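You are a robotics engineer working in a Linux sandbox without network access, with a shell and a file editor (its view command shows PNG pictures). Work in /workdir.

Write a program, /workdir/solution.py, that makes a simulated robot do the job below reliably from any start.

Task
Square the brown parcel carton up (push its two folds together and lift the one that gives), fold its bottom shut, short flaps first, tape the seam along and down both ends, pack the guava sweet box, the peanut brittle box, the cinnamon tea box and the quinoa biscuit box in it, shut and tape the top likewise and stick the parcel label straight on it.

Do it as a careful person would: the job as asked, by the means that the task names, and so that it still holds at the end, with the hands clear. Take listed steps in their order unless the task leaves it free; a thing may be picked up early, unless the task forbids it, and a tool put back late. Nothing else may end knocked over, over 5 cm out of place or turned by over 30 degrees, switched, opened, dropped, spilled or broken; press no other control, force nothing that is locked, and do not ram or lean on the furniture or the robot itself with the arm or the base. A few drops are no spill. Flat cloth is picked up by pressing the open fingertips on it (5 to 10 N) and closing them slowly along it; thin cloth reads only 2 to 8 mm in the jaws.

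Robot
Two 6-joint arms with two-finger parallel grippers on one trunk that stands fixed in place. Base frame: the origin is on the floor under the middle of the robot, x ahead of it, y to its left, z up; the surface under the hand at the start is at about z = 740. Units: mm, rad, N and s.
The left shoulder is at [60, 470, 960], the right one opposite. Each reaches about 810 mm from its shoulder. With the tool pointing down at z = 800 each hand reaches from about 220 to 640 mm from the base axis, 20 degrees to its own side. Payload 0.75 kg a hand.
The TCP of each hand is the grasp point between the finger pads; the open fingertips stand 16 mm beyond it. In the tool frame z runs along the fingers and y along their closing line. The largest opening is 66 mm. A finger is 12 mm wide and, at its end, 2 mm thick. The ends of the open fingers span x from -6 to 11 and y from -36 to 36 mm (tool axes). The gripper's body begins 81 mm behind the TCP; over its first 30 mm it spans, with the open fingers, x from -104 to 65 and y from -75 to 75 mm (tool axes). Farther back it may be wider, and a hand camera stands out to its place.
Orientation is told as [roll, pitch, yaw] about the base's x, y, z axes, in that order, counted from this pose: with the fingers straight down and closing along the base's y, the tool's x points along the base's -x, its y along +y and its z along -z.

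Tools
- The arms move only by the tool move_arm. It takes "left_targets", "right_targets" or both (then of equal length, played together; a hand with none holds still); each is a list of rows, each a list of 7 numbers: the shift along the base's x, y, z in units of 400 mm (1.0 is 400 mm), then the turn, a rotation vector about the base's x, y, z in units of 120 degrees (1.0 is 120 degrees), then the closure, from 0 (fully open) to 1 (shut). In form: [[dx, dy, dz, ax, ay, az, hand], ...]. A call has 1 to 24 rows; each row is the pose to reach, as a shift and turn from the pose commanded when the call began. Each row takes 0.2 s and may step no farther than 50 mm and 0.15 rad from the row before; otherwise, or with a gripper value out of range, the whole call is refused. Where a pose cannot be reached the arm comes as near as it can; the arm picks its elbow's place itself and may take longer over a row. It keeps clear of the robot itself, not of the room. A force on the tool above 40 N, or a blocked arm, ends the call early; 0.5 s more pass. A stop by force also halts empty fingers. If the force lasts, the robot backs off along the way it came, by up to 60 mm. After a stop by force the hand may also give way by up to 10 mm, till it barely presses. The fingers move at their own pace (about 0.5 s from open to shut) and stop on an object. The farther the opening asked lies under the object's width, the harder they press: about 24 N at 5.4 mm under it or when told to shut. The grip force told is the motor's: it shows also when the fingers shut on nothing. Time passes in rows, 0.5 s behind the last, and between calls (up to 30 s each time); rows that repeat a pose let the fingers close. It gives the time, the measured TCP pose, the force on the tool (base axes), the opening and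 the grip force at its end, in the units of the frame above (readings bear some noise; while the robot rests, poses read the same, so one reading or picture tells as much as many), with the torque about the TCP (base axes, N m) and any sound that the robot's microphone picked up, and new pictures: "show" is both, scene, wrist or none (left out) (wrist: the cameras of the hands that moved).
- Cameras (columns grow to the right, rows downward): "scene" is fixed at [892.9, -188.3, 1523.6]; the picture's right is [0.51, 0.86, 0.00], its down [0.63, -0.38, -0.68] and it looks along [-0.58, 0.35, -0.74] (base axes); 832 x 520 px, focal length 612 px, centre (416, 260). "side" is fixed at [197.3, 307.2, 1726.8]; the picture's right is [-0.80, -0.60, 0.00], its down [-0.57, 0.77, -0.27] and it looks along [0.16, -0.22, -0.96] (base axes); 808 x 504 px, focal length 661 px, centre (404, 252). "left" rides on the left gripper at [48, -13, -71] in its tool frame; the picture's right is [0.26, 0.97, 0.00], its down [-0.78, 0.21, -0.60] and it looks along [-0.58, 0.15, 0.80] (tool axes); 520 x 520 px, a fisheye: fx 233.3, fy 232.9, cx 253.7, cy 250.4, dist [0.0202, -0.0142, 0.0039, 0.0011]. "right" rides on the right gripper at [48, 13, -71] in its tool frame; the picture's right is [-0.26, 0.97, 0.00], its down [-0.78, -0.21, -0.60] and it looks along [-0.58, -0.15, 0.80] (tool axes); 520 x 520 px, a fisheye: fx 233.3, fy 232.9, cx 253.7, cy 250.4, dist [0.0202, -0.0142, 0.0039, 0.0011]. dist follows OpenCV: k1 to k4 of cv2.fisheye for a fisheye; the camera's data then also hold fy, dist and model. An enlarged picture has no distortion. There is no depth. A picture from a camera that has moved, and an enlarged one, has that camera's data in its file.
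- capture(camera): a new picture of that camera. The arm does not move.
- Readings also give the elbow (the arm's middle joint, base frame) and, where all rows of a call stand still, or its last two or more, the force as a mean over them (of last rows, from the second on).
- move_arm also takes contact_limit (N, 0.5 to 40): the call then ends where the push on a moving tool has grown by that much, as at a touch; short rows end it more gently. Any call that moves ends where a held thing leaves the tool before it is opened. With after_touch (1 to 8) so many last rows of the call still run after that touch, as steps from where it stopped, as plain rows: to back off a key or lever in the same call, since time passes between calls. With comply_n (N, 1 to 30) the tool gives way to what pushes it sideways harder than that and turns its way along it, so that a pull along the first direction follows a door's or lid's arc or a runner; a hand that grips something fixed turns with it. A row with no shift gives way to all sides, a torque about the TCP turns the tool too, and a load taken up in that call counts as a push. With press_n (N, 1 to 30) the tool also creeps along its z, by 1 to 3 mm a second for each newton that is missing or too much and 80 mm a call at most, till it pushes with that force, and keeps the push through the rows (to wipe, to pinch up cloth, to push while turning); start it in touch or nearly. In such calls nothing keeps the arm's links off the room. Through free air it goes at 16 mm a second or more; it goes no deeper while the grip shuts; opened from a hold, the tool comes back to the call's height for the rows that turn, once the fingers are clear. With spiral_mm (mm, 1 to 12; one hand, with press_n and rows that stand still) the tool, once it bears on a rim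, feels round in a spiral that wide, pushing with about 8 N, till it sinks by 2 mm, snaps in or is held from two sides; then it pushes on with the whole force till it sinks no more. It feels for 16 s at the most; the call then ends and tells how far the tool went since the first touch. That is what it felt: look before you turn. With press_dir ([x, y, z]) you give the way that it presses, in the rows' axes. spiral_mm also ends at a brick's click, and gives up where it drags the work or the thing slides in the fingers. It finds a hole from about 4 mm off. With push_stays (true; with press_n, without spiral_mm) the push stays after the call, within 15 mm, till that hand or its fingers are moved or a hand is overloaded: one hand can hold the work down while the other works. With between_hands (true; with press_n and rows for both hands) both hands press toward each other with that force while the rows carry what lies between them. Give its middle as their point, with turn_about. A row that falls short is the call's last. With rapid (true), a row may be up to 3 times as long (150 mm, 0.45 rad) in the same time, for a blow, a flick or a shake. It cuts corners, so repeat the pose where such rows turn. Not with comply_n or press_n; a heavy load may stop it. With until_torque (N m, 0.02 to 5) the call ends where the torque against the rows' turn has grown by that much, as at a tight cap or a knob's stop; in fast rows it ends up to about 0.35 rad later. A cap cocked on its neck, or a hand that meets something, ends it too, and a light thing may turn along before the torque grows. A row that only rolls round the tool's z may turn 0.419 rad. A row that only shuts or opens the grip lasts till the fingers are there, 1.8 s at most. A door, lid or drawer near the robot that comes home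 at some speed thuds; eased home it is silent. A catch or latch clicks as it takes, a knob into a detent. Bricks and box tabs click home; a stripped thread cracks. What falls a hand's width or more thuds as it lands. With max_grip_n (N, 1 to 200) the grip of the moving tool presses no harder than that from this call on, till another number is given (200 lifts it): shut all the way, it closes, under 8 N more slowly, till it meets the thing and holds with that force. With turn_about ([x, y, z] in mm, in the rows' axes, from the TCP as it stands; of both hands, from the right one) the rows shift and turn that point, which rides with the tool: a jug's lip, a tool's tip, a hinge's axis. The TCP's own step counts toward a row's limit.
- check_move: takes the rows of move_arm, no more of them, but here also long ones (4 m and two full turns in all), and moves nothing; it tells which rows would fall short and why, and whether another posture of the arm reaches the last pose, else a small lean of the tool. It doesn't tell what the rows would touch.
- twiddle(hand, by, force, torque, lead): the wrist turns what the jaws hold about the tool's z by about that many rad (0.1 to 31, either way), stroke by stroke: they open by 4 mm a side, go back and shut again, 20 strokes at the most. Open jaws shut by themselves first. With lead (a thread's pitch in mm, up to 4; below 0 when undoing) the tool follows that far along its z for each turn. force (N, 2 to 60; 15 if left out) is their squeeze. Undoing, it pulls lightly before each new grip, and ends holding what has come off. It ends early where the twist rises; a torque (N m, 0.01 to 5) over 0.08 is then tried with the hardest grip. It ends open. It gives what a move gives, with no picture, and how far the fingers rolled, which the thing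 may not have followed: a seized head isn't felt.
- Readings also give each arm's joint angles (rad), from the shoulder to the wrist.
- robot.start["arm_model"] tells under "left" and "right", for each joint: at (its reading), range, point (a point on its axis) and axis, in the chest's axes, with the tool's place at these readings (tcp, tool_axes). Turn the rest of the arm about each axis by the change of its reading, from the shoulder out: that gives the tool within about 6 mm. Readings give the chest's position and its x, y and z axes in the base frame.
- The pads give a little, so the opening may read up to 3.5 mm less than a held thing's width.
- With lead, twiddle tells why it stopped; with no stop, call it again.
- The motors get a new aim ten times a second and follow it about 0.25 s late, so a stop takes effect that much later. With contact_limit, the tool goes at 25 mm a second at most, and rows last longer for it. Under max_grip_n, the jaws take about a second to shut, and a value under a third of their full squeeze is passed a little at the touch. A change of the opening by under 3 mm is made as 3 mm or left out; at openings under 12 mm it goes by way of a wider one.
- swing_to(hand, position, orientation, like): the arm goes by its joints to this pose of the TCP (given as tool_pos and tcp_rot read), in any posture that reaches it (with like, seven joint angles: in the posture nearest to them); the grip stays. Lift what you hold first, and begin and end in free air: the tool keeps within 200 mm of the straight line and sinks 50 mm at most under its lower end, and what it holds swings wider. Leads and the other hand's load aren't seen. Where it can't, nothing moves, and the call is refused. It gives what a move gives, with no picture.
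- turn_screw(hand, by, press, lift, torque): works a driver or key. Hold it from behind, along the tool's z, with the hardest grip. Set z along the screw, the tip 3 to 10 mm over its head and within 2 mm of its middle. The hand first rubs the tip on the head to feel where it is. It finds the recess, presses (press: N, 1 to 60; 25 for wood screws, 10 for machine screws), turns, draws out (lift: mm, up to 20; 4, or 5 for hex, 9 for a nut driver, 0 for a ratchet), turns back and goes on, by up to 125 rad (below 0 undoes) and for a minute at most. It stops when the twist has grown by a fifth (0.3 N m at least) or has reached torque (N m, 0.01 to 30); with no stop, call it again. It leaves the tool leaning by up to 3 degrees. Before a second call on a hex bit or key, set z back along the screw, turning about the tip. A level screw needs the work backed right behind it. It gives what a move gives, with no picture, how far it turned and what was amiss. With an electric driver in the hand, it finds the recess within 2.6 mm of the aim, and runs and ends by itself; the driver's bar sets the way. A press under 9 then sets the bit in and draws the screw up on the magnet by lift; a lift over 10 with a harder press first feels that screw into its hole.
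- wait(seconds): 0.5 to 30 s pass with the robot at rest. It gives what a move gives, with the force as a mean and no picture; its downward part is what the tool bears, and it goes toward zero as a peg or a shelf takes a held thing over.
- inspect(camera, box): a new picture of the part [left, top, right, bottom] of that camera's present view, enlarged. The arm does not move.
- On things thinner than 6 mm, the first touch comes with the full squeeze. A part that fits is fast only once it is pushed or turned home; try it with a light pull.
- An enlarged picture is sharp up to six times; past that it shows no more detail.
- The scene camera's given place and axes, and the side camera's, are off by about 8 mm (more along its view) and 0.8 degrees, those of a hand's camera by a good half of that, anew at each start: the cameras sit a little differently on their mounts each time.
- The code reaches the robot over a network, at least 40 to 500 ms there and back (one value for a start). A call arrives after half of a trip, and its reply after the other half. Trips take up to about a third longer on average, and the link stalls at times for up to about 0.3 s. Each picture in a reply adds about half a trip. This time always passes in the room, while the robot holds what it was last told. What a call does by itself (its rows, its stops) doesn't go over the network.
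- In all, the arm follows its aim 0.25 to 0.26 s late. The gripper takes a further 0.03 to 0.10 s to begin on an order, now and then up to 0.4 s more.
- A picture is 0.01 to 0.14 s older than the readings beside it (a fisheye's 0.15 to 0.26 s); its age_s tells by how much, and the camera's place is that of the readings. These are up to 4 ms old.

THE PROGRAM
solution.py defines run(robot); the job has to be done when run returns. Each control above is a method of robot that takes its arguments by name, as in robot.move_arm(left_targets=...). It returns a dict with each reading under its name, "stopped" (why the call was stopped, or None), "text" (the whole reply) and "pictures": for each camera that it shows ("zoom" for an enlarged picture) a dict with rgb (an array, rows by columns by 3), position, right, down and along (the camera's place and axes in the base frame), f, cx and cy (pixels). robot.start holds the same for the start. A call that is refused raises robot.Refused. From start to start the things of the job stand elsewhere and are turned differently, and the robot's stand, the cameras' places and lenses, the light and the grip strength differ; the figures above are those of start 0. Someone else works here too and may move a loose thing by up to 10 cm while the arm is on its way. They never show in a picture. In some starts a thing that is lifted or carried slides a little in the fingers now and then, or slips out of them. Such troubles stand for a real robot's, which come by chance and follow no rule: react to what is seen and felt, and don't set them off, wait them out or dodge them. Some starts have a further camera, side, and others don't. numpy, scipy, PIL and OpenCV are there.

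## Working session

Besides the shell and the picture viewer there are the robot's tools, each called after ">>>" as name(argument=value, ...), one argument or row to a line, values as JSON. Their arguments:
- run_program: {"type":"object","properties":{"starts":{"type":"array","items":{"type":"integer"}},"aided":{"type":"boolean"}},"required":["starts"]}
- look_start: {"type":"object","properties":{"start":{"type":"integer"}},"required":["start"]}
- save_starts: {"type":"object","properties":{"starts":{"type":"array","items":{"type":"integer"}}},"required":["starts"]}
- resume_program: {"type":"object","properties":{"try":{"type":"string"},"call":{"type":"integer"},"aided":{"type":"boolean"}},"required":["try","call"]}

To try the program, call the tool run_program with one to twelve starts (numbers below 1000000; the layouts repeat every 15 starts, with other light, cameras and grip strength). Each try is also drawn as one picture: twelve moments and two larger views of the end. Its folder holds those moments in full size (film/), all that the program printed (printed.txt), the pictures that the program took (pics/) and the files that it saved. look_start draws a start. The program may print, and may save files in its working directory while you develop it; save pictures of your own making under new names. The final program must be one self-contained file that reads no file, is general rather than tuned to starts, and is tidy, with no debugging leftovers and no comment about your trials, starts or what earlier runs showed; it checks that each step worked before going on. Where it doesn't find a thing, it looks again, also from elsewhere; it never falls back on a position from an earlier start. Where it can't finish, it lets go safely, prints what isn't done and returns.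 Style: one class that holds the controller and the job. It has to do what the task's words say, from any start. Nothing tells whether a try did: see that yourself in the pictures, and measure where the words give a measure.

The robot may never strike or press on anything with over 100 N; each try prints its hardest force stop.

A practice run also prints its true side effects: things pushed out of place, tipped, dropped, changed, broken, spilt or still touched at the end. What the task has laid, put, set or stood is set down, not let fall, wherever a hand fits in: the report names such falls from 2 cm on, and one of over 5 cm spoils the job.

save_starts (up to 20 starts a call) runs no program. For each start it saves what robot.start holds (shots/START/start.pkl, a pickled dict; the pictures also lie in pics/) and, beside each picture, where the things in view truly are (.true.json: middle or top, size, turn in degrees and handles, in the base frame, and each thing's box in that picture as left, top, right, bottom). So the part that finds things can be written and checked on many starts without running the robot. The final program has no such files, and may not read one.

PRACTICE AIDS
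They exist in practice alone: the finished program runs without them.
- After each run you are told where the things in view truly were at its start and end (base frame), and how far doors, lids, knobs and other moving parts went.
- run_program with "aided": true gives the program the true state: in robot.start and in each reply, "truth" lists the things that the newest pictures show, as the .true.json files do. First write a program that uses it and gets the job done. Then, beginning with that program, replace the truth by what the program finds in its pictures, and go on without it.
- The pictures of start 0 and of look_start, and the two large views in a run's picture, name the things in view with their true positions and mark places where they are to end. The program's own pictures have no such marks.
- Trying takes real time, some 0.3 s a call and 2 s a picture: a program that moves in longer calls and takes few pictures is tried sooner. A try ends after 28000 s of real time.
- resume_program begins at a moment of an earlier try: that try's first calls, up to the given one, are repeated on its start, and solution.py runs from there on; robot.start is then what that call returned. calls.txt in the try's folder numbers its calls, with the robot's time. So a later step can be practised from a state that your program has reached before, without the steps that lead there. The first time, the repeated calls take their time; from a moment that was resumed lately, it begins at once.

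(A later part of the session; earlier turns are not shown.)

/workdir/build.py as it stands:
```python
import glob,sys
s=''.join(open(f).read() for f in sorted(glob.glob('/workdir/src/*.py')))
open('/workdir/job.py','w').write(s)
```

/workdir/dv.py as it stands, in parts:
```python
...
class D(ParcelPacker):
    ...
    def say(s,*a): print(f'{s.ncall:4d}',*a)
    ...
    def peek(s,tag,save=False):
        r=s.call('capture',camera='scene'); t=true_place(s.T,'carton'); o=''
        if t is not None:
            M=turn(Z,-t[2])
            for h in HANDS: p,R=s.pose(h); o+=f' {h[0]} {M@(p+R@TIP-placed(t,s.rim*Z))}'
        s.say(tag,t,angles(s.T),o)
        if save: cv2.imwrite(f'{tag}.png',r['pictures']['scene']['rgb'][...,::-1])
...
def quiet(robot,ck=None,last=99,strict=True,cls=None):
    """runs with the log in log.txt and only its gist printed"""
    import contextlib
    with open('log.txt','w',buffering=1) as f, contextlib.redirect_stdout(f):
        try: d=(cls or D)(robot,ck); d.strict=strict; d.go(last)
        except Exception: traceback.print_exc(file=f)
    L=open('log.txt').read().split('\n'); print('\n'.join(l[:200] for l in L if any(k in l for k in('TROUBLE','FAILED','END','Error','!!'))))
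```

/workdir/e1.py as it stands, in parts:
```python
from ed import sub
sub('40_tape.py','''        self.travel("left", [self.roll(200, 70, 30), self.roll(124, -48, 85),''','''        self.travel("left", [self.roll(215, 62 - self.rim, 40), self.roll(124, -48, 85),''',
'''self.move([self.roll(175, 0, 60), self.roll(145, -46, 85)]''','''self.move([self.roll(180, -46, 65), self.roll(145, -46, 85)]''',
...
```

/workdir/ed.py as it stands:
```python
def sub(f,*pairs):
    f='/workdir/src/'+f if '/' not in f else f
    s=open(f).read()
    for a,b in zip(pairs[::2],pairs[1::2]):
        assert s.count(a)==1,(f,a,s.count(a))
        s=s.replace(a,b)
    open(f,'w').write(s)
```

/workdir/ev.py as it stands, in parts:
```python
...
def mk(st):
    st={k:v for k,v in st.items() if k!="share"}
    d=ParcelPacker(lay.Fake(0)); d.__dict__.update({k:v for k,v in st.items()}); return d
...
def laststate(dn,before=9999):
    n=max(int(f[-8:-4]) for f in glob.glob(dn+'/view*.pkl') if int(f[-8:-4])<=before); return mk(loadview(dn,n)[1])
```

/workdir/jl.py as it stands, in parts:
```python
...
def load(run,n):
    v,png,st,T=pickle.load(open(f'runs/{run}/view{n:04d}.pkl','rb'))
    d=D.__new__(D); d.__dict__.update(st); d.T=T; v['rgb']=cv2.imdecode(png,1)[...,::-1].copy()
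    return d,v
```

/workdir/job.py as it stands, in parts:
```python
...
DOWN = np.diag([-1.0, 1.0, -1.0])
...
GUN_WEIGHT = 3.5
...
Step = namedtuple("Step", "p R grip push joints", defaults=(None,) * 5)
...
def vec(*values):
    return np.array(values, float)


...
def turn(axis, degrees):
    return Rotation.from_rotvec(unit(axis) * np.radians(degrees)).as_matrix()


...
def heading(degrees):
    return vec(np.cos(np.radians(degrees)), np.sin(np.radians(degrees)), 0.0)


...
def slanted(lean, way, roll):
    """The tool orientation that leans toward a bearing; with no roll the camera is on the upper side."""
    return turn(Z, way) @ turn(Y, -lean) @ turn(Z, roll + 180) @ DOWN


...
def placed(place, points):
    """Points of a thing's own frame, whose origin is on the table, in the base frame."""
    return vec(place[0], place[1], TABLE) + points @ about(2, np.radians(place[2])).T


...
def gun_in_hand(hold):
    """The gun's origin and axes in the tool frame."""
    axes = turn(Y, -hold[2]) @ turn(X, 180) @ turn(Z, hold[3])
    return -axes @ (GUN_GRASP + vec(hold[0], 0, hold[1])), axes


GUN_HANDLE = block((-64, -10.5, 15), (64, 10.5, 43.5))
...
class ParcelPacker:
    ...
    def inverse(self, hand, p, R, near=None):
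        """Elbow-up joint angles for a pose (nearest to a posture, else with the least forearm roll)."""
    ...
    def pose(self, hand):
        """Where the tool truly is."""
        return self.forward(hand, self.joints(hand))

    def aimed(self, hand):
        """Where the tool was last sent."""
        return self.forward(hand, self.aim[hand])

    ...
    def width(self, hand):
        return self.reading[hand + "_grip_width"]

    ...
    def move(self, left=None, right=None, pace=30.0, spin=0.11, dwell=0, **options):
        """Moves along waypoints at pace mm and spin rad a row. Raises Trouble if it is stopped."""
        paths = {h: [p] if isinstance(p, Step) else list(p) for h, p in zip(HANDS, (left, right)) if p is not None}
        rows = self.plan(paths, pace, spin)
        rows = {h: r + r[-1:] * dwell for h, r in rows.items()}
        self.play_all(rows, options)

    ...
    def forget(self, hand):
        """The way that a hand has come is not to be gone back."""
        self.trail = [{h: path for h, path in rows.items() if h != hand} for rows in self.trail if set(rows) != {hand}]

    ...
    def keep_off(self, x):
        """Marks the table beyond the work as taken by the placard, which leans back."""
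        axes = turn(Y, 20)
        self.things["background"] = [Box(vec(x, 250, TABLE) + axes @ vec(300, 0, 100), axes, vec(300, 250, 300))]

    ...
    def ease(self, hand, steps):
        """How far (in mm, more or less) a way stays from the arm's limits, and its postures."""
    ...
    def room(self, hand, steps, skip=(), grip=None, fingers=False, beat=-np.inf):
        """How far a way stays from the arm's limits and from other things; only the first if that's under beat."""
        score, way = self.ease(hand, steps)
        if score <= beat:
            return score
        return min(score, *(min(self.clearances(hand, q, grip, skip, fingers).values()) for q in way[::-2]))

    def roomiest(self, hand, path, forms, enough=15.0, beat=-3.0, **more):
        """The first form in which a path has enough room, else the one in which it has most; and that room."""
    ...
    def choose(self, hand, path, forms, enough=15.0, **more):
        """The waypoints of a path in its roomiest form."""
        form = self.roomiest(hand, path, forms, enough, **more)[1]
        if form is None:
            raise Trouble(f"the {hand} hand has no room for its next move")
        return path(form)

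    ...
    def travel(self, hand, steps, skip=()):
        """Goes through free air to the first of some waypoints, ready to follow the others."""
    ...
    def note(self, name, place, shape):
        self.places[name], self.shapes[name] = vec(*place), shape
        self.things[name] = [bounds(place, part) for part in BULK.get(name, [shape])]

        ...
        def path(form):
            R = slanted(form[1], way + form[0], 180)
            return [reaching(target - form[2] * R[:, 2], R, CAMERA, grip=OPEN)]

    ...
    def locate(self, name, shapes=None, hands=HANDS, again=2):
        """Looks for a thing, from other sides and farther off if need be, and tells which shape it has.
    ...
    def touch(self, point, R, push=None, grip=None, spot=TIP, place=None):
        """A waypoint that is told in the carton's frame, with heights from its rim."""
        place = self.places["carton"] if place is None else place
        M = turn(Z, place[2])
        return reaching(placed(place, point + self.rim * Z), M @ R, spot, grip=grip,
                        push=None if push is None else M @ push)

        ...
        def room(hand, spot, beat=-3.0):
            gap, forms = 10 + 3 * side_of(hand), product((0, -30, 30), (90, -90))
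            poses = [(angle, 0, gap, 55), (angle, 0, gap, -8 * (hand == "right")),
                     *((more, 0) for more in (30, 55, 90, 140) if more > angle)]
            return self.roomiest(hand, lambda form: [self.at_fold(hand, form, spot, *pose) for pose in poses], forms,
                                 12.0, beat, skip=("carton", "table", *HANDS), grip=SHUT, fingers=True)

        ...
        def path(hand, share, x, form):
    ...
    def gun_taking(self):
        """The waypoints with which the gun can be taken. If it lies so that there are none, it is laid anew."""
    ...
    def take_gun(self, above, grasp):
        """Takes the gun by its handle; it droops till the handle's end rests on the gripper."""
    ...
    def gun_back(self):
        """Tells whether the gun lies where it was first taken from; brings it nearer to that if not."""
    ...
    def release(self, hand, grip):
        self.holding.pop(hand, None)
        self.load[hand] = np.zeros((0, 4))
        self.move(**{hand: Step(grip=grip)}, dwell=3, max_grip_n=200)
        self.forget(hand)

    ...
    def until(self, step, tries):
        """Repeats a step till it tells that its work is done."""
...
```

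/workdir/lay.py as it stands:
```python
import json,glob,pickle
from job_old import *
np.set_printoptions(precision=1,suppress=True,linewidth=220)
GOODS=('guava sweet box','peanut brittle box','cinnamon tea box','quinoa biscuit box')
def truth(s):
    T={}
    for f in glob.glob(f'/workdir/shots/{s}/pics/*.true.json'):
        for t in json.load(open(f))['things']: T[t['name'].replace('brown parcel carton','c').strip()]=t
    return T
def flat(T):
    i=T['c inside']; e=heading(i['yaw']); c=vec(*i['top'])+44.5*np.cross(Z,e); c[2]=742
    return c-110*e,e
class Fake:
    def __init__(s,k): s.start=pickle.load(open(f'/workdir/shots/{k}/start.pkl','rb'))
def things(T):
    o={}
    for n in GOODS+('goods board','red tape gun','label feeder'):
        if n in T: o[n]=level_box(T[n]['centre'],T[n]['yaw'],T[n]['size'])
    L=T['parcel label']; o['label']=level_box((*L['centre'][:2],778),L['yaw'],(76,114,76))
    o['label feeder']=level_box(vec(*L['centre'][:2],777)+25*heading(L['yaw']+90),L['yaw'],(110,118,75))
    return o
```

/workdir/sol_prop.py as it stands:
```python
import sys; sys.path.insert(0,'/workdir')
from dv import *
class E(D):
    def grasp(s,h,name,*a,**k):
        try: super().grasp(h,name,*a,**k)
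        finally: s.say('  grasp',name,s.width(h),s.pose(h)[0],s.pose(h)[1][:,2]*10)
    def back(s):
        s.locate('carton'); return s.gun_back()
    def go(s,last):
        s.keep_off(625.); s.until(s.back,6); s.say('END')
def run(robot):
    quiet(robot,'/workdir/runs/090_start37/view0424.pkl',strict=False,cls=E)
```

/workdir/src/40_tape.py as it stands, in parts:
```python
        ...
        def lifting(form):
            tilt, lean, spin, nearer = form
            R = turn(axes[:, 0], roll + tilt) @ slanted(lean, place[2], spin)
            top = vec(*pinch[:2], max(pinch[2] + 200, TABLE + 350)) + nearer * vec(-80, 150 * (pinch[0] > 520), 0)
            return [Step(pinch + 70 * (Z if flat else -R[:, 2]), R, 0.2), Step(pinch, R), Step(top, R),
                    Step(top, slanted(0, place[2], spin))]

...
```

```bash
cd /workdir; grep -h -o "" /dev/null; for f in $(grep -l "slipped from" runs/0[789]*/log.txt | grep -v "08[789]\|090"); do grep "slipped from" $f | sed "s|^|${f:5:11} |" | cut -c1-170; done; grep -B4 -A3 "slipped from" runs/085_start55/log.txt | cut -c1-160 | head -20
```

```text
075_start16  435 TROUBLE the gun has slipped from the left hand [('tape', 1339), ('put_back', 1589), ('travel', 655)]
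075_start16  497 TROUBLE the gun has slipped from the left hand [('tape', 1339), ('put_back', 1589), ('travel', 655)]
075_start22  406 TROUBLE the guava sweet box has slipped from the left hand [('<lambda>', 1645), ('pack', 1460), ('carry', 1438)]
075_start22  515 TROUBLE the quinoa biscuit box has slipped from the right hand [('<lambda>', 1645), ('pack', 1457), ('hand_over', 1481)]
075_start22  686 TROUBLE the gun has slipped from the left hand [('tape', 1339), ('put_back', 1589), ('travel', 655)]
077_start30  384 TROUBLE the peanut brittle box has slipped from the right hand [('<lambda>', 1751), ('pack', 1549), ('hand_over', 1571)]
077_start31  224 TROUBLE the gun has slipped from the left hand [('tape', 1400), ('take_gun', 1365), ('move', 490)]
077_start33  680 TROUBLE the gun has slipped from the left hand [('tape', 1405), ('put_back', 1692), ('travel', 684)]
077_start35  534 TROUBLE the cinnamon tea box has slipped from the right hand [('<lambda>', 1751), ('pack', 1549), ('hand_over', 1571)]
077_start35  734 TROUBLE the gun has slipped from the left hand [('tape', 1400), ('take_gun', 1365), ('move', 490)]
077_start40  589 TROUBLE the quinoa biscuit box has slipped from the left hand [('<lambda>', 1751), ('pack', 1552), ('carry', 1507)]
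077_start40  606 TROUBLE the quinoa biscuit box has slipped from the left hand [('<lambda>', 1751), ('pack', 1552), ('carry', 1506)]
077_start40  827 TROUBLE the gun has slipped from the left hand [('tape', 1405), ('put_back', 1692), ('travel', 684)]
079_start37  348 TROUBLE the gun has slipped from the left hand [('trial', 25), ('put_back', 1769), ('travel', 14)]
080_start37  348 TROUBLE the gun has slipped from the left hand [('trial', 25), ('put_back', 1771), ('travel', 14)]
083_start46  476 TROUBLE the quinoa biscuit box has slipped from the right hand [('<lambda>', 1833), ('pack', 1627), ('hand_over', 1649)]
083_start47  517 TROUBLE the cinnamon tea box has slipped from the left hand [('<lambda>', 1833), ('pack', 1630), ('carry', 1585)]
083_start47  703 TROUBLE the gun has slipped from the left hand [('tape', 1473), ('take_gun', 1424), ('turn_gun_over', 1414)]
085_start55  619 TROUBLE the gun has slipped from the left hand [('tape', 1493), ('put_back', 1811), ('travel', 703)]
085_start58  450 TROUBLE the cinnamon tea box has slipped from the left hand [('<lambda>', 1872), ('pack', 1667), ('carry', 1623)]
085_start59  406 TROUBLE the cinnamon tea box has slipped from the right hand [('<lambda>', 1872), ('pack', 1664), ('hand_over', 1687)]
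085_start61  390 TROUBLE the peanut brittle box has slipped from the left hand [('<lambda>', 1872), ('pack', 1667), ('carry', 1624)]
085_start64  660 TROUBLE the gun has slipped from the left hand [('tape', 1490), ('travel', 703), ('play_all', 498)]
092_start74  197 TROUBLE the gun has slipped from the left hand [('tape', 1552), ('take_gun', 1511), ('move', 494)]
092_start74  395 TROUBLE the peanut brittle box has slipped from the right hand [('<lambda>', 1936), ('pack', 1727), ('hand_over', 1750)]
 591     [339. 274. 843.] [489. 243. 843.] [339. 274. 742.] [489. 243. 742.] handle [-7.5  3.5  2.9] centre [ 0.7 -1.5  3.7]
 594   hold [ 3.8  2.8 55.2 -3. ] 19270 handle [-6.8  0.3  4.3] centre [-0.1  0.   3.4]
 604   hold [ 2.2  2.4 54.8  0. ] 17815 handle [-6.9 -0.8  2.9] centre [ 0.1 -0.7  1.9]
 618 !! stopped in row 16 (left hand): the held thing left the tool; the commanded pose is now the measured one
 619 TROUBLE the gun has slipped from the left hand [('tape', 1493), ('put_back', 1811), ('travel', 703)]
 626   loca carton 0 [407.2 233.  -12.6] moved [ -6.2 -26.2   1.1] err [-0.5 -0.5 -0.1] q73 wall 88/88 b:90,?,?,? t:90,90,90,90
 628   tape False 62 57 56 53 50 46 41 36 24 19 15 8 1 8 7 5 11 20 21 22 21
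 628   tape True 90 84 88 91
```

```bash
cd /workdir; ls runs/092_start72/*.ck | tr '\n' ' '; cat > solution.py <<'E'
import sys; sys.path.insert(0,'/workdir')
from dv import *
class E(D):
    drop=None
    def grasp(s,h,name,*a,**k):
        try: super().grasp(h,name,*a,**k)
        finally: s.say('  grasp',name,s.width(h),s.pose(h)[0],s.pose(h)[1][:,2]*10)
    def trial(s):
        s.locate('carton')
        steps=s.gun_taking()
        if not steps: return False
        s.take_gun(*steps); edge,yaw,x=s.drop
        o,a=gun_in_hand(s.hold); G=turn(Z,yaw-90)
        st=[s.touch(vec(x,114,z),G@a.T,GUN_WEIGHT*Z,spot=o+a@vec(edge,20,0)) for z in (70,2)]
        s.travel('left',st); s.move(st[1],pace=6,dwell=2); s.release('left',0); s.move(Step(),dwell=6)
        s.astray=True; p=s.aimed('left')[0]; s.move(Step(p+120*Z,push=0*Z),pace=10); s.note('gun',(*p[:2],0),GUN_HANDLE); s.forget('left'); s.peek('prop%d'%s.ncall,True)
        return True
    def back(s):
        s.locate('carton'); return s.gun_back()
    def go(s,last):
        for d in DROPS:
            s.say('== drop',d); s.drop=d; s.until(s.trial,3); s.until(s.back,6)
        s.say('END')
DROPS=[(140,20,0),(155,45,0),(135,0,-10)]
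def run(robot):
    quiet(robot,glob.glob('/workdir/runs/092_start72/s20_*.ck')[0],strict=False,cls=E)
E
cp solution.py sol_prop.py
```

```text
runs/092_start72/s00_0.ck runs/092_start72/s01_30.ck runs/092_start72/s02_70.ck runs/092_start72/s03_91.ck runs/092_start72/s04_109.ck runs/092_start72/s05_120.ck runs/092_start72/s06_132.ck runs/092_start72/s07_182.ck runs/092_start72/s08_255.ck runs/092_start72/s09_260.ck runs/092_start72/s10_284.ck runs/092_start72/s11_305.ck runs/092_start72/s12_345.ck runs/092_start72/s13_387.ck runs/092_start72/s14_429.ck runs/092_start72/s15_451.ck runs/092_start72/s16_481.ck runs/092_start72/s17_492.ck runs/092_start72/s18_504.ck runs/092_start72/s19_554.ck runs/092_start72/s20_626.ck runs/092_start72/s21_631.ck runs/092_start72/s22_649.ck runs/092_start72/s23_660.ck runs/092_start72/s24_693.ck 
```

>>> resume_program(
  try="092_start72",
  call=626,
  aided=true,
)

```text
start 72: the program ran to its end; ended at 1855 s after 97 calls; force stops 0; side effects: none; picture: runs/094_start72/film.png
truly, at the start (base frame, mm): brown parcel carton middle [528.0, 316.0, 742.0], turned -97.0 degrees; guava sweet box middle [505.0, -160.0, 768.0], turned 104.0 degrees; brown parcel carton inside top [484.0, 322.0, 818.0], turned -97.0 degrees; peanut brittle box middle [478.0, -52.0, 766.0], turned 104.0 degrees; cinnamon tea box middle [421.0, -181.0, 769.0], turned 104.0 degrees; quinoa biscuit box middle [395.0, -72.0, 767.0], turned 104.0 degrees; parcel label middle [650.0, -76.0, 815.0], turned -75.0 degrees; brown parcel carton left bottom flap middle [448.0, 362.0, 748.0], turned to 0.0 degrees (shut 90.0, open 0.0); brown parcel carton front bottom flap middle [440.0, 328.0, 742.0], turned to 0.0 degrees (shut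 90.0, open 0.0); goods board middle [450.0, -116.0, 744.0], turned 104.0 degrees; brown parcel carton left wall middle [533.0, 351.0, 748.0], turned to 2.0 degrees (shut 90.0, open 0.0); brown parcel carton back bottom flap middle [421.0, 179.0, 751.0], turned to 0.0 degrees (shut 90.0, open 0.0); brown parcel carton right bottom flap middle [421.0, 144.0, 744.0], turned to -0.0 degrees (shut 90.0, open 0.0); brown parcel carton back wall middle [509.0, 168.0, 751.0], turned to 178.0 degrees (shut 90.0, open 0.0); brown parcel carton left top flap middle [617.0, 341.0, 748.0], turned to 0.0 degrees (shut 90.0, open 0.0); brown parcel carton front top flap middle [616.0, 305.0, 742.0], turned to 0.0 degrees (shut 90.0, open 0.0)
truly, at the end (base frame, mm): brown parcel carton middle [485.0, 243.0, 792.0], turned -104.0 degrees; guava sweet box middle [467.0, 307.0, 766.0], turned -104.0 degrees; brown parcel carton inside top [411.0, 261.0, 748.0], turned -104.0 degrees; peanut brittle box middle [436.0, 195.0, 765.0], turned -101.0 degrees; cinnamon tea box middle [387.0, 326.0, 767.0], turned -103.0 degrees; parcel label middle [650.0, -76.0, 815.0], turned -75.0 degrees; brown parcel carton right top flap middle [391.0, 187.0, 839.0], turned to 90.0 degrees (shut 90.0, open 0.0); brown parcel carton back top flap middle [372.0, 265.0, 843.0], turned to 90.3 degrees (shut 90.0, open 0.0); brown parcel carton right wall middle [383.0, 150.0, 792.0], turned to 87.8 degrees (shut 90.0, open 0.0); brown parcel carton front top flap middle [448.0, 252.0, 843.0], turned to 90.3 degrees (shut 90.0, open 0.0); brown parcel carton back wall middle [335.0, 274.0, 792.0], turned to 92.2 degrees (shut 90.0, open 0.0); brown parcel carton left top flap middle [429.0, 330.0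, 839.0], turned to 90.0 degrees (shut 90.0, open 0.0); brown parcel carton back bottom flap middle [372.0, 265.0, 742.0], turned to 90.0 degrees (shut 90.0, open 0.0); brown parcel carton front bottom flap middle [448.0, 252.0, 742.0], turned to 90.0 degrees (shut 90.0, open 0.0); brown parcel carton left wall middle [437.0, 367.0, 792.0], turned to 87.8 degrees (shut 90.0, open 0.0); red tape gun middle [565.0, 616.0, 767.0], turned 9.0 degrees
truly, parts that move: brown parcel carton left bottom flap turns from 90 (shut) to 0 (open) degrees: 0 at the start, 0 to 141.3 on the way, 89.7 at the end; brown parcel carton front bottom flap turns from 90 (shut) to 0 (open) degrees: 0 at the start, 0 to 90.3 on the way, 90 at the end; brown parcel carton left wall turns from 90 (shut) to 0 (open) degrees: 2 at the start, 2 to 135 on the way, 87.8 at the end; brown parcel carton back bottom flap turns from 90 (shut) to 0 (open) degrees: 0 at the start, -2.9 to 90.3 on the way, 90 at the end; brown parcel carton right bottom flap turns from 90 (shut) to 0 (open) degrees: -0 at the start, -0 to 143.2 on the way, 89.7 at the end; brown parcel carton back wall turns from 90 (shut) to 0 (open) degrees: 178 at the start, 45 to 178 on the way, 92.2 at the end; brown parcel carton left top flap turns from 90 (shut) to 0 (open) degrees: 0 at the start, -0.3 to 132.6 on the way, 90 at the end; brown parcel carton front top flap turns from 90 (shut) to 0 (open) degrees: 0 at the start, -2.7 to 90.3 on the way, 90.3 at the end
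 675 TROUBLE the left hand has no room for its next move [('back', 19), ('gun_back', 1520), ('gun_taking', 1501)]
 683 TROUBLE the left hand has no room for its next move [('back', 19), ('gun_back', 1520), ('gun_taking', 1501)]
 691 TROUBLE the left hand has no room for its next move [('back', 19), ('gun_back', 1520), ('gun_taking', 1501)]
 699 TROUBLE the left hand has no room for its next move [('back', 19), ('gun_back', 1520), ('gun_taking', 1501)]
 707 TROUBLE the left hand has no room for its next move [('back', 19), ('gun_back', 1520), ('gun_taking', 1501)]
 715 TROUBLE the left hand has no room for its next move [('back', 19), ('gun_back', 1520), ('gun_taking', 1501)]
 723 TROUBLE the left hand has no room for its next move [('back', 19), ('gun_back', 1520), ('gun_taking', 1501)]
RuntimeError: the left hand has no room for its next move
```

```bash
cd /workdir; cut -c1-220 runs/094_start72/log.txt | head -24; ls runs/094_start72/*.png; sed -n 1456,1490p job.py
```

```text
resume /workdir/runs/092_start72/s20_626.ck
 626 == drop (140, 20, 0)
 630   loca carton 0 [409.8 258.5 -13.9] moved [ 0.8 -1.5 -0.4] err [-0.4 -1.  -0. ] q70 wall 88/88 b:90,?,?,90 t:90,90,90,90
 632   loca gun 0 [440.8 554.   21.2] moved [ 4.2 -4.   8.2] err [-1.6 -0.1  0.2] q88 
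 634   lie right [440.8 554.   21.2] ([436.0, 551.0, 769.0], [517.0, 601.0, 769.0], 21.0, 0)
 637   conf gun 0 [442.5 554.2  21. ] moved [ 1.8  0.2 -0.2] err [0.2 0.1 0. ] q93 
 639   grasp gun 21.8 [474.2 567.3 768.5] [ 7.2  2.8 -6.4]
 648 prop647 [410.  258.5 -13.9] wall 88/88 b:90,?,?,90 t:90,90,90,90  l [-51.1 194.7 142.9] r [ -31.4 -144.   195.6]
 653   loca carton 0 [409.2 258.8 -13.5] moved [-0.5  0.2  0.4] err [-0.8  0.3  0.4] q69 wall 88/88 b:90,?,90,90 t:90,90,90,90
 671   spot True [475.  619.  758.7] 9.1875 [-2.5 -4. ] true ([470.0, 618.0, 761.0], [565.0, 616.0, 767.0], 9.0, 176)
 673   loca gun 0 [469.2 616.5   9.6] moved [-5.8 -2.5  0.4] err [-13.   30.8   0.6] q81 
 675   lie over [469.2 616.5   9.6] ([470.0, 618.0, 761.0], [565.0, 616.0, 767.0], 9.0, 176)
 675 TROUBLE the left hand has no room for its next move [('back', 19), ('gun_back', 1520), ('gun_taking', 1501)]
 679   loca carton 0 [408.8 257.2 -13.8] moved [-0.5 -1.5 -0.2] err [-1.3 -1.2  0.2] q68 wall 88/88 b:90,?,90,90 t:90,90,90,90
 681   loca gun 0 [469.5 616.8  10.1] moved [0.2 0.2 0.5] err [-12.7  31.1   1.1] q81 
 683   lie over [469.5 616.8  10.1] ([470.0, 618.0, 761.0], [565.0, 616.0, 767.0], 9.0, 176)
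 683 TROUBLE the left hand has no room for its next move [('back', 19), ('gun_back', 1520), ('gun_taking', 1501)]
 687   loca carton 0 [409.2 258.2 -14.2] moved [ 0.5  1.  -0.5] err [-0.8 -0.2 -0.3] q69 wall 88/88 b:90,?,90,90 t:90,90,90,90
 689   loca gun 0 [470.  616.8   9.6] moved [ 0.5  0.  -0.5] err [-12.2  31.1   0.6] q82 
 691   lie over [470.  616.8   9.6] ([470.0, 618.0, 761.0], [565.0, 616.0, 767.0], 9.0, 176)
 691 TROUBLE the left hand has no room for its next move [('back', 19), ('gun_back', 1520), ('gun_taking', 1501)]
 695   loca carton 0 [408.8 258.2 -13.5] moved [-0.5  0.   0.8] err [-1.3 -0.2  0.4] q69 wall 88/88 b:90,?,90,90 t:90,90,90,90
 697   loca gun 0 [472.  616.8   9.6] moved [2. 0. 0.] err [-10.2  31.1   0.6] q84 
 699   lie over [472.  616.8   9.6] ([470.0, 618.0, 761.0], [565.0, 616.0, 767.0], 9.0, 176)
runs/094_start72/film.png
runs/094_start72/prop647.png
        pinch = placed(place, self.shapes["gun"].mean((0, 1))) - 38 * flat * axes[:, 0]
        if not flat:
            heads = (pinch + 150 * end * axes[:, 0] for end in (1, -1))
            self.things["gun"] = [Box(head, axes, vec(55, 50, 50)) for head in heads if head[2] > TABLE + 10]

        def lifting(form):
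            tilt, lean, spin, nearer = form
            R = turn(axes[:, 0], roll + tilt) @ slanted(lean, place[2], spin)
            top = vec(*pinch[:2], max(pinch[2] + 200, TABLE + 350)) + nearer * vec(-80, 150 * (pinch[0] > 520), 0)
            return [Step(pinch + 70 * (Z if flat else -R[:, 2]), R, 0.2), Step(pinch, R), Step(top, R),
                    Step(top, slanted(0, place[2], spin))]

        def laying(last, tilt=0.0):
            way = ((20, 340, 0), (40, 330, 42), (40, 270, 42), (-10, 200, 42), (-38, 90, last + 10), (-38, 29 + abs(tilt) / 3, last))
            return [Step(placed(home, vec(x, 0, z)), turn(heading(home[2]), tilt * (z < 100))
                         @ slanted(lean, home[2], (form[2] + 180 * (lie != "right")) % 360)) for x, z, lean in way]

        forms = product((0, 20, -20, 40, -40), (35, 20, 0, -15, -30, -45) if flat else (0, 20, -20, 40, -40), (180, 0), (0, 1))
        form = self.roomiest("left", lifting, forms, 10.0, skip=["gun"] * flat)[1]
        if form is None:
            raise Trouble("the left hand has no room at the tape gun")
        steps, free = lifting(form), dict(enough=25.0, skip=("gun", "table"))
        landing = self.choose("left", laying, (32, 15, 0), **free)
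        self.astray = True
        self.travel("left", steps)
        self.confirm("gun", ["left"])
        self.move(steps[1], pace=12, dwell=2, contact_limit=20)
        self.grasp("left", "gun", 16, 38, landing)
        if self.width("left") > 26:
            landing = self.choose("left", lambda how: laying(*how), product((32, 15, 0), (45, -45)), **free)
        self.places["gun"], self.load["left"] = home, np.array([[0, 0, z, 75] for z in (130, 220)])
        self.holding["left"] = self.holding["left"]._replace(down=Z, origin=landing)
        del self.things["gun"]
        self.move(steps[2:], pace=15, spin=0.08)
        self.put_back("left")
```

```bash
cd /workdir; cat > t74.py <<'E'
from ev import *
d=laststate('runs/094_start72',675); print(d.gun_home[0],d.things['background'])
homes={}
for k in range(15):
    f=sorted(glob.glob(f'runs/09[2]_start*/s09_*.ck')+glob.glob('runs/085_start*/s09_*.ck'))
    f=[x for x in f if int(x.split('start')[1].split('/')[0])%15==k]
    if not f: continue
    d=mk(pickle.load(open(f[-1],'rb'))); home=d.gun_home[0]; d.aim['right']=d.inverse('right',vec(300,-400,1100),DOWN)
    def laying(last,spin,tilt=0.0):
        way = ((20, 340, 0), (40, 330, 42), (40, 270, 42), (-10, 200, 42), (-38, 90, last + 10), (-38, 29 + abs(tilt) / 3, last))
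        return [Step(placed(home, vec(x, 0, z)), turn(heading(home[2]), tilt * (z < 100))@ slanted(lean, home[2], spin)) for x, z, lean in way]
    print(k,home,[ [round(max(-99,d.room('left',laying(l,s),("gun","table")))) for l in (32,15,0)] for s in (0,180)], [[round(max(-99,d.ease('left',laying(l,s))[0])) for l in (32,15,0)] for s in (0,180)])
E
python3 t74.py
```

```text
[436.5 558.   13. ] [Box(centre=array([998.2, 250. , 731.4]), axes=array([[ 0.9,  0. ,  0.3],
       [ 0. ,  1. ,  0. ],
       [-0.3,  0. ,  0.9]]), half=array([300., 250., 300.]))]
0 [365.5 578.5  -1.8] [[-26, 14, 34], [25, 15, 40]] [[40, 15, 40], [26, 15, 40]]
1 [393.  603.8   8.1] [[3, 16, 20], [26, 16, 37]] [[20, 16, 20], [26, 16, 37]]
2 [362.5 558.5   0.1] [[-29, 8, 24], [11, 8, 40]] [[24, 8, 24], [11, 8, 40]]
3 [482.2 554.   13.6] [[-99, -99, -99], [-5, 20, 20]] [[-99, -99, -99], [-5, 20, 20]]
4 [413.2 595.8   3.4] [[21, 24, 27], [32, 24, 40]] [[27, 24, 27], [32, 24, 40]]
5 [355.8 637.    5.1] [[-11, 15, 40], [35, 22, 40]] [[40, 22, 40], [40, 22, 40]]
7 [352.5 562.    0.8] [[-33, 7, 26], [14, 10, 40]] [[26, 10, 26], [14, 10, 40]]
8 [448.5 514.8  13.6] [[4, 4, 4], [8, 19, 24]] [[4, 4, 4], [8, 19, 24]]
9 [415.  526.8  -6.2] [[23, 18, 25], [32, 18, 40]] [[25, 18, 25], [32, 18, 40]]
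10 [478.5 565.2  18.6] [[1, 1, 1], [5, 22, 22]] [[1, 1, 1], [5, 22, 22]]
11 [366.8 604.8 -13.8] [[16, 32, 40], [40, 36, 40]] [[40, 36, 40], [40, 36, 40]]
12 [436.5 558.   13. ] [[-99, -99, -99], [-9, 13, 14]] [[-99, -99, -99], [-9, 13, 14]]
13 [435.  520.   11.8] [[-99, -99, -99], [0, 13, 18]] [[-99, -99, -99], [0, 13, 18]]
14 [386.2 548.    4.5] [[-5, 7, 7], [5, 8, 28]] [[7, 7, 7], [5, 8, 28]]
```

```bash
cd /workdir; python3 - <<'E'
from ed import *
sub('40_tape.py','''        def laying(last, tilt=0.0):
            way = ((20, 340, 0), (40, 330, 42), (40, 270, 42), (-10, 200, 42), (-38, 90, last + 10), (-38, 29 + abs(tilt) / 3, last))
            return [Step(placed(home, vec(x, 0, z)), turn(heading(home[2]), tilt * (z < 100))
                         @ slanted(lean, home[2], (form[2] + 180 * (lie != "right")) % 360)) for x, z, lean in way]
''','''        def laying(how):
            spot, (last, tilt), spin = home + how[0] * Z, how[1:], form[2] + 180 * (lie != "right")
            way = ((20, 340, 0), (40, 330, 42), (40, 270, 42), (-10, 200, 42), (-38, 90, last + 10),
                   (-38, 29 + abs(tilt) / 3, last))
            return [Step(placed(spot, vec(x, 0, z)), turn(heading(spot[2]), tilt * (z < 100)) @ slanted(lean, spot[2], spin))
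                    for x, z, lean in way]

        def landing(*tilts):
            return self.choose("left", laying, product((0, 16, -16), (32, 15, 0), tilts), skip=("gun", "table"))
''')
sub('40_tape.py','''        steps, free = lifting(form), dict(enough=25.0, skip=("gun", "table"))
        landing = self.choose("left", laying, (32, 15, 0), **free)
        self.astray = True
''','''        steps, way, self.astray = lifting(form), landing(0), True
''')
sub('40_tape.py','''        self.grasp("left", "gun", 16, 38, landing)
        if self.width("left") > 26:
            landing = self.choose("left", lambda how: laying(*how), product((32, 15, 0), (45, -45)), **free)
''','''        self.grasp("left", "gun", 16, 38, way)
        if self.width("left") > 26:
            way = landing(45, -45)
''')
sub('40_tape.py','down=Z, origin=landing)','down=Z, origin=way)')
E
python3 build.py; cat > t74.py <<'E'
from ev import *
for k in range(15):
    f=sorted(glob.glob(f'runs/09[2]_start*/s09_*.ck')+glob.glob('runs/085_start*/s09_*.ck'))
    f=[x for x in f if int(x.split('start')[1].split('/')[0])%15==k]
    if not f: continue
    d=mk(pickle.load(open(f[-1],'rb'))); home=d.gun_home[0]; d.aim['right']=d.inverse('right',vec(300,-400,1100),DOWN); d.keep_off(625)
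    def laying(how,spin):
            spot, (last, tilt) = home + how[0] * Z, how[1:]
            way = ((20, 340, 0), (40, 330, 42), (40, 270, 42), (-10, 200, 42), (-38, 90, last + 10),(-38, 29 + abs(tilt) / 3, last))
            return [Step(placed(spot, vec(x, 0, z)), turn(heading(spot[2]), tilt * (z < 100)) @ slanted(lean, spot[2], spin)) for x, z, lean in way]
    print(k,home,*[(round(r[0]),r[1]) for t in ((0,),(45,-45)) for s in (0,180) for r in [d.roomiest('left',lambda h:laying(h,s),product((0,16,-16),(32,15,0),t),skip=('gun','table'))]])
E
python3 t74.py
```

```text
0 [365.5 578.5  -1.8] (34, (0, 0, 0)) (25, (0, 32, 0)) (33, (0, 15, -45)) (38, (0, 32, -45))
1 [393.  603.8   8.1] (16, (0, 15, 0)) (26, (0, 32, 0)) (20, (0, 15, -45)) (37, (0, 32, -45))
2 [362.5 558.5   0.1] (24, (0, 0, 0)) (40, (0, 0, 0)) (24, (0, 0, -45)) (35, (0, 32, -45))
3 [482.2 554.   13.6] (22, (16, 32, 0)) (20, (0, 15, 0)) (21, (-16, 32, -45)) (20, (0, 32, -45))
4 [413.2 595.8   3.4] (21, (0, 32, 0)) (32, (0, 32, 0)) (19, (0, 32, -45)) (40, (0, 32, -45))
5 [355.8 637.    5.1] (15, (0, 15, 0)) (35, (0, 32, 0)) (23, (0, 32, -45)) (17, (0, 32, 45))
7 [352.5 562.    0.8] (26, (0, 0, 0)) (40, (0, 0, 0)) (26, (0, 0, -45)) (24, (0, 32, -45))
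8 [448.5 514.8  13.6] (20, (16, 15, 0)) (19, (0, 15, 0)) (9, (16, 32, -45)) (24, (0, 15, -45))
9 [415.  526.8  -6.2] (23, (0, 32, 0)) (32, (0, 32, 0)) (23, (0, 32, -45)) (40, (0, 32, -45))
10 [478.5 565.2  18.6] (29, (16, 32, 0)) (22, (0, 15, 0)) (11, (-16, 32, -45)) (22, (0, 15, -45))
11 [366.8 604.8 -13.8] (16, (0, 32, 0)) (40, (0, 32, 0)) (40, (0, 32, -45)) (40, (0, 32, -45))
12 [436.5 558.   13. ] (25, (16, 32, 0)) (30, (16, 32, 0)) (27, (-16, 32, -45)) (26, (16, 0, -45))
13 [435.  520.   11.8] (15, (16, 32, 0)) (18, (0, 0, 0)) (14, (-16, 32, -45)) (18, (0, 32, -45))
14 [386.2 548.    4.5] (22, (-16, 15, 0)) (28, (0, 0, 0)) (40, (-16, 15, -45)) (28, (0, 32, -45))
```

```bash
cd /workdir && ls && cat final.py && wc -l src/*.py job.py && cat sol_prop.py | head -80
```

```text
__pycache__
ba.py
build.py
cal.pkl
dev.py
dry.py
dryall.sh
dv.py
dv_old.py
e1.py
ed.py
ev.py
final.py
fitK.py
fitk.py
fitk2.py
fitm.py
fr.pkl
getcal.py
jl.py
job.py
job_old.py
jt.py
kin.py
lay.py
lg.sh
matches.pkl
mont.py
pics
rect.py
rt.py
runs
shots
sol_086.py
sol_dev.py
sol_final.py
sol_grip.py
sol_gundrop.py
sol_prop.py
solution.py
sq.py
sq2.py
sq3.py
sq4.py
src
src_075
src_077
src_085
src_old
src_old2
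start0
su.py
t1.py
t10.py
t11.py
t12.py
t13.py
t14.py
t15.py
t16.py
t17.py
t18.py
t19.py
t2.py
t20.py
t21.py
t22.py
t22g.py
t23.py
t24.py
t3.py
t30.py
t31.py
t4.py
t40.py
t41.py
t42.py
t43.py
t44.py
t45.py
t46.py
t47.py
t48.py
t49.py
t5.py
t50.py
t51.py
t52.py
t53.py
t54.py
t55.py
t56.py
t57.py
t58.py
t59.py
t6.py
t60.py
t61.py
t62.py
t63.py
t64.py
t65.py
t66.py
t67.py
t68.py
t69.py
t7.py
t70.py
t71.py
t72.py
t73.py
t74.py
t8.py
t9.py
topmap.py
tours.py
v
"""job.py without its logging hooks -> sol_final.py"""
import subprocess
subprocess.run(['python3','build.py'])
s=open('job.py').read()
def r(a,b,n=1):
    global s
    assert s.count(a)==n,(a,s.count(a)); s=s.replace(a,b)
r('''        self.bands = np.minimum(np.abs(depth[:, 8:10].mean(1)), np.abs(depth[:, 11:13].mean(1)))
        return self.bands > 0.1''','''        return np.minimum(np.abs(depth[:, 8:10].mean(1)), np.abs(depth[:, 11:13].mean(1))) > 0.1''')
r('self.quality','quality',2)
r('''        self.contrast = np.linalg.norm(tone(top) - tone(card))
        if not self.contrast > 0.04:''','''        if not np.linalg.norm(tone(top) - tone(card)) > 0.04:''')
r('''        self.contrast = np.sum(white > 0) / (len(white) + 1)
        if self.contrast > 0.7:''','''        if np.sum(white > 0) > 0.7 * (len(white) + 1):''')
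r('''        self.contrast = sharpness, place - spot\n''','')
r('''                self.mishap()\n''','')
r('''    def mishap(self):\n        pass\n\n''','')
assert 'self.contrast' not in s and 'self.bands' not in s
open('sol_final.py','w').write(s)
   313 src/00_head.py
   496 src/10_control.py
   188 src/15_sight.py
    41 src/20_survey.py
   339 src/30_carton.py
   248 src/40_tape.py
   226 src/50_pack.py
   127 src/60_run.py
  1978 job.py
  3956 total
import sys; sys.path.insert(0,'/workdir')
from dv import *
class E(D):
    drop=None
    def grasp(s,h,name,*a,**k):
        try: super().grasp(h,name,*a,**k)
        finally: s.say('  grasp',name,s.width(h),s.pose(h)[0],s.pose(h)[1][:,2]*10)
    def trial(s):
        s.locate('carton')
        steps=s.gun_taking()
        if not steps: return False
        s.take_gun(*steps); edge,yaw,x=s.drop
        o,a=gun_in_hand(s.hold); G=turn(Z,yaw-90)
        st=[s.touch(vec(x,114,z),G@a.T,GUN_WEIGHT*Z,spot=o+a@vec(edge,20,0)) for z in (70,2)]
        s.travel('left',st); s.move(st[1],pace=6,dwell=2); s.release('left',0); s.move(Step(),dwell=6)
        s.astray=True; p=s.aimed('left')[0]; s.move(Step(p+120*Z,push=0*Z),pace=10); s.note('gun',(*p[:2],0),GUN_HANDLE); s.forget('left'); s.peek('prop%d'%s.ncall,True)
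        return True
    def back(s):
        s.locate('carton'); return s.gun_back()
    def go(s,last):
        for d in DROPS:
            s.say('== drop',d); s.drop=d; s.until(s.trial,3); s.until(s.back,6)
        s.say('END')
DROPS=[(140,20,0),(155,45,0),(135,0,-10)]
def run(robot):
    quiet(robot,glob.glob('/workdir/runs/092_start72/s20_*.ck')[0],strict=False,cls=E)
```

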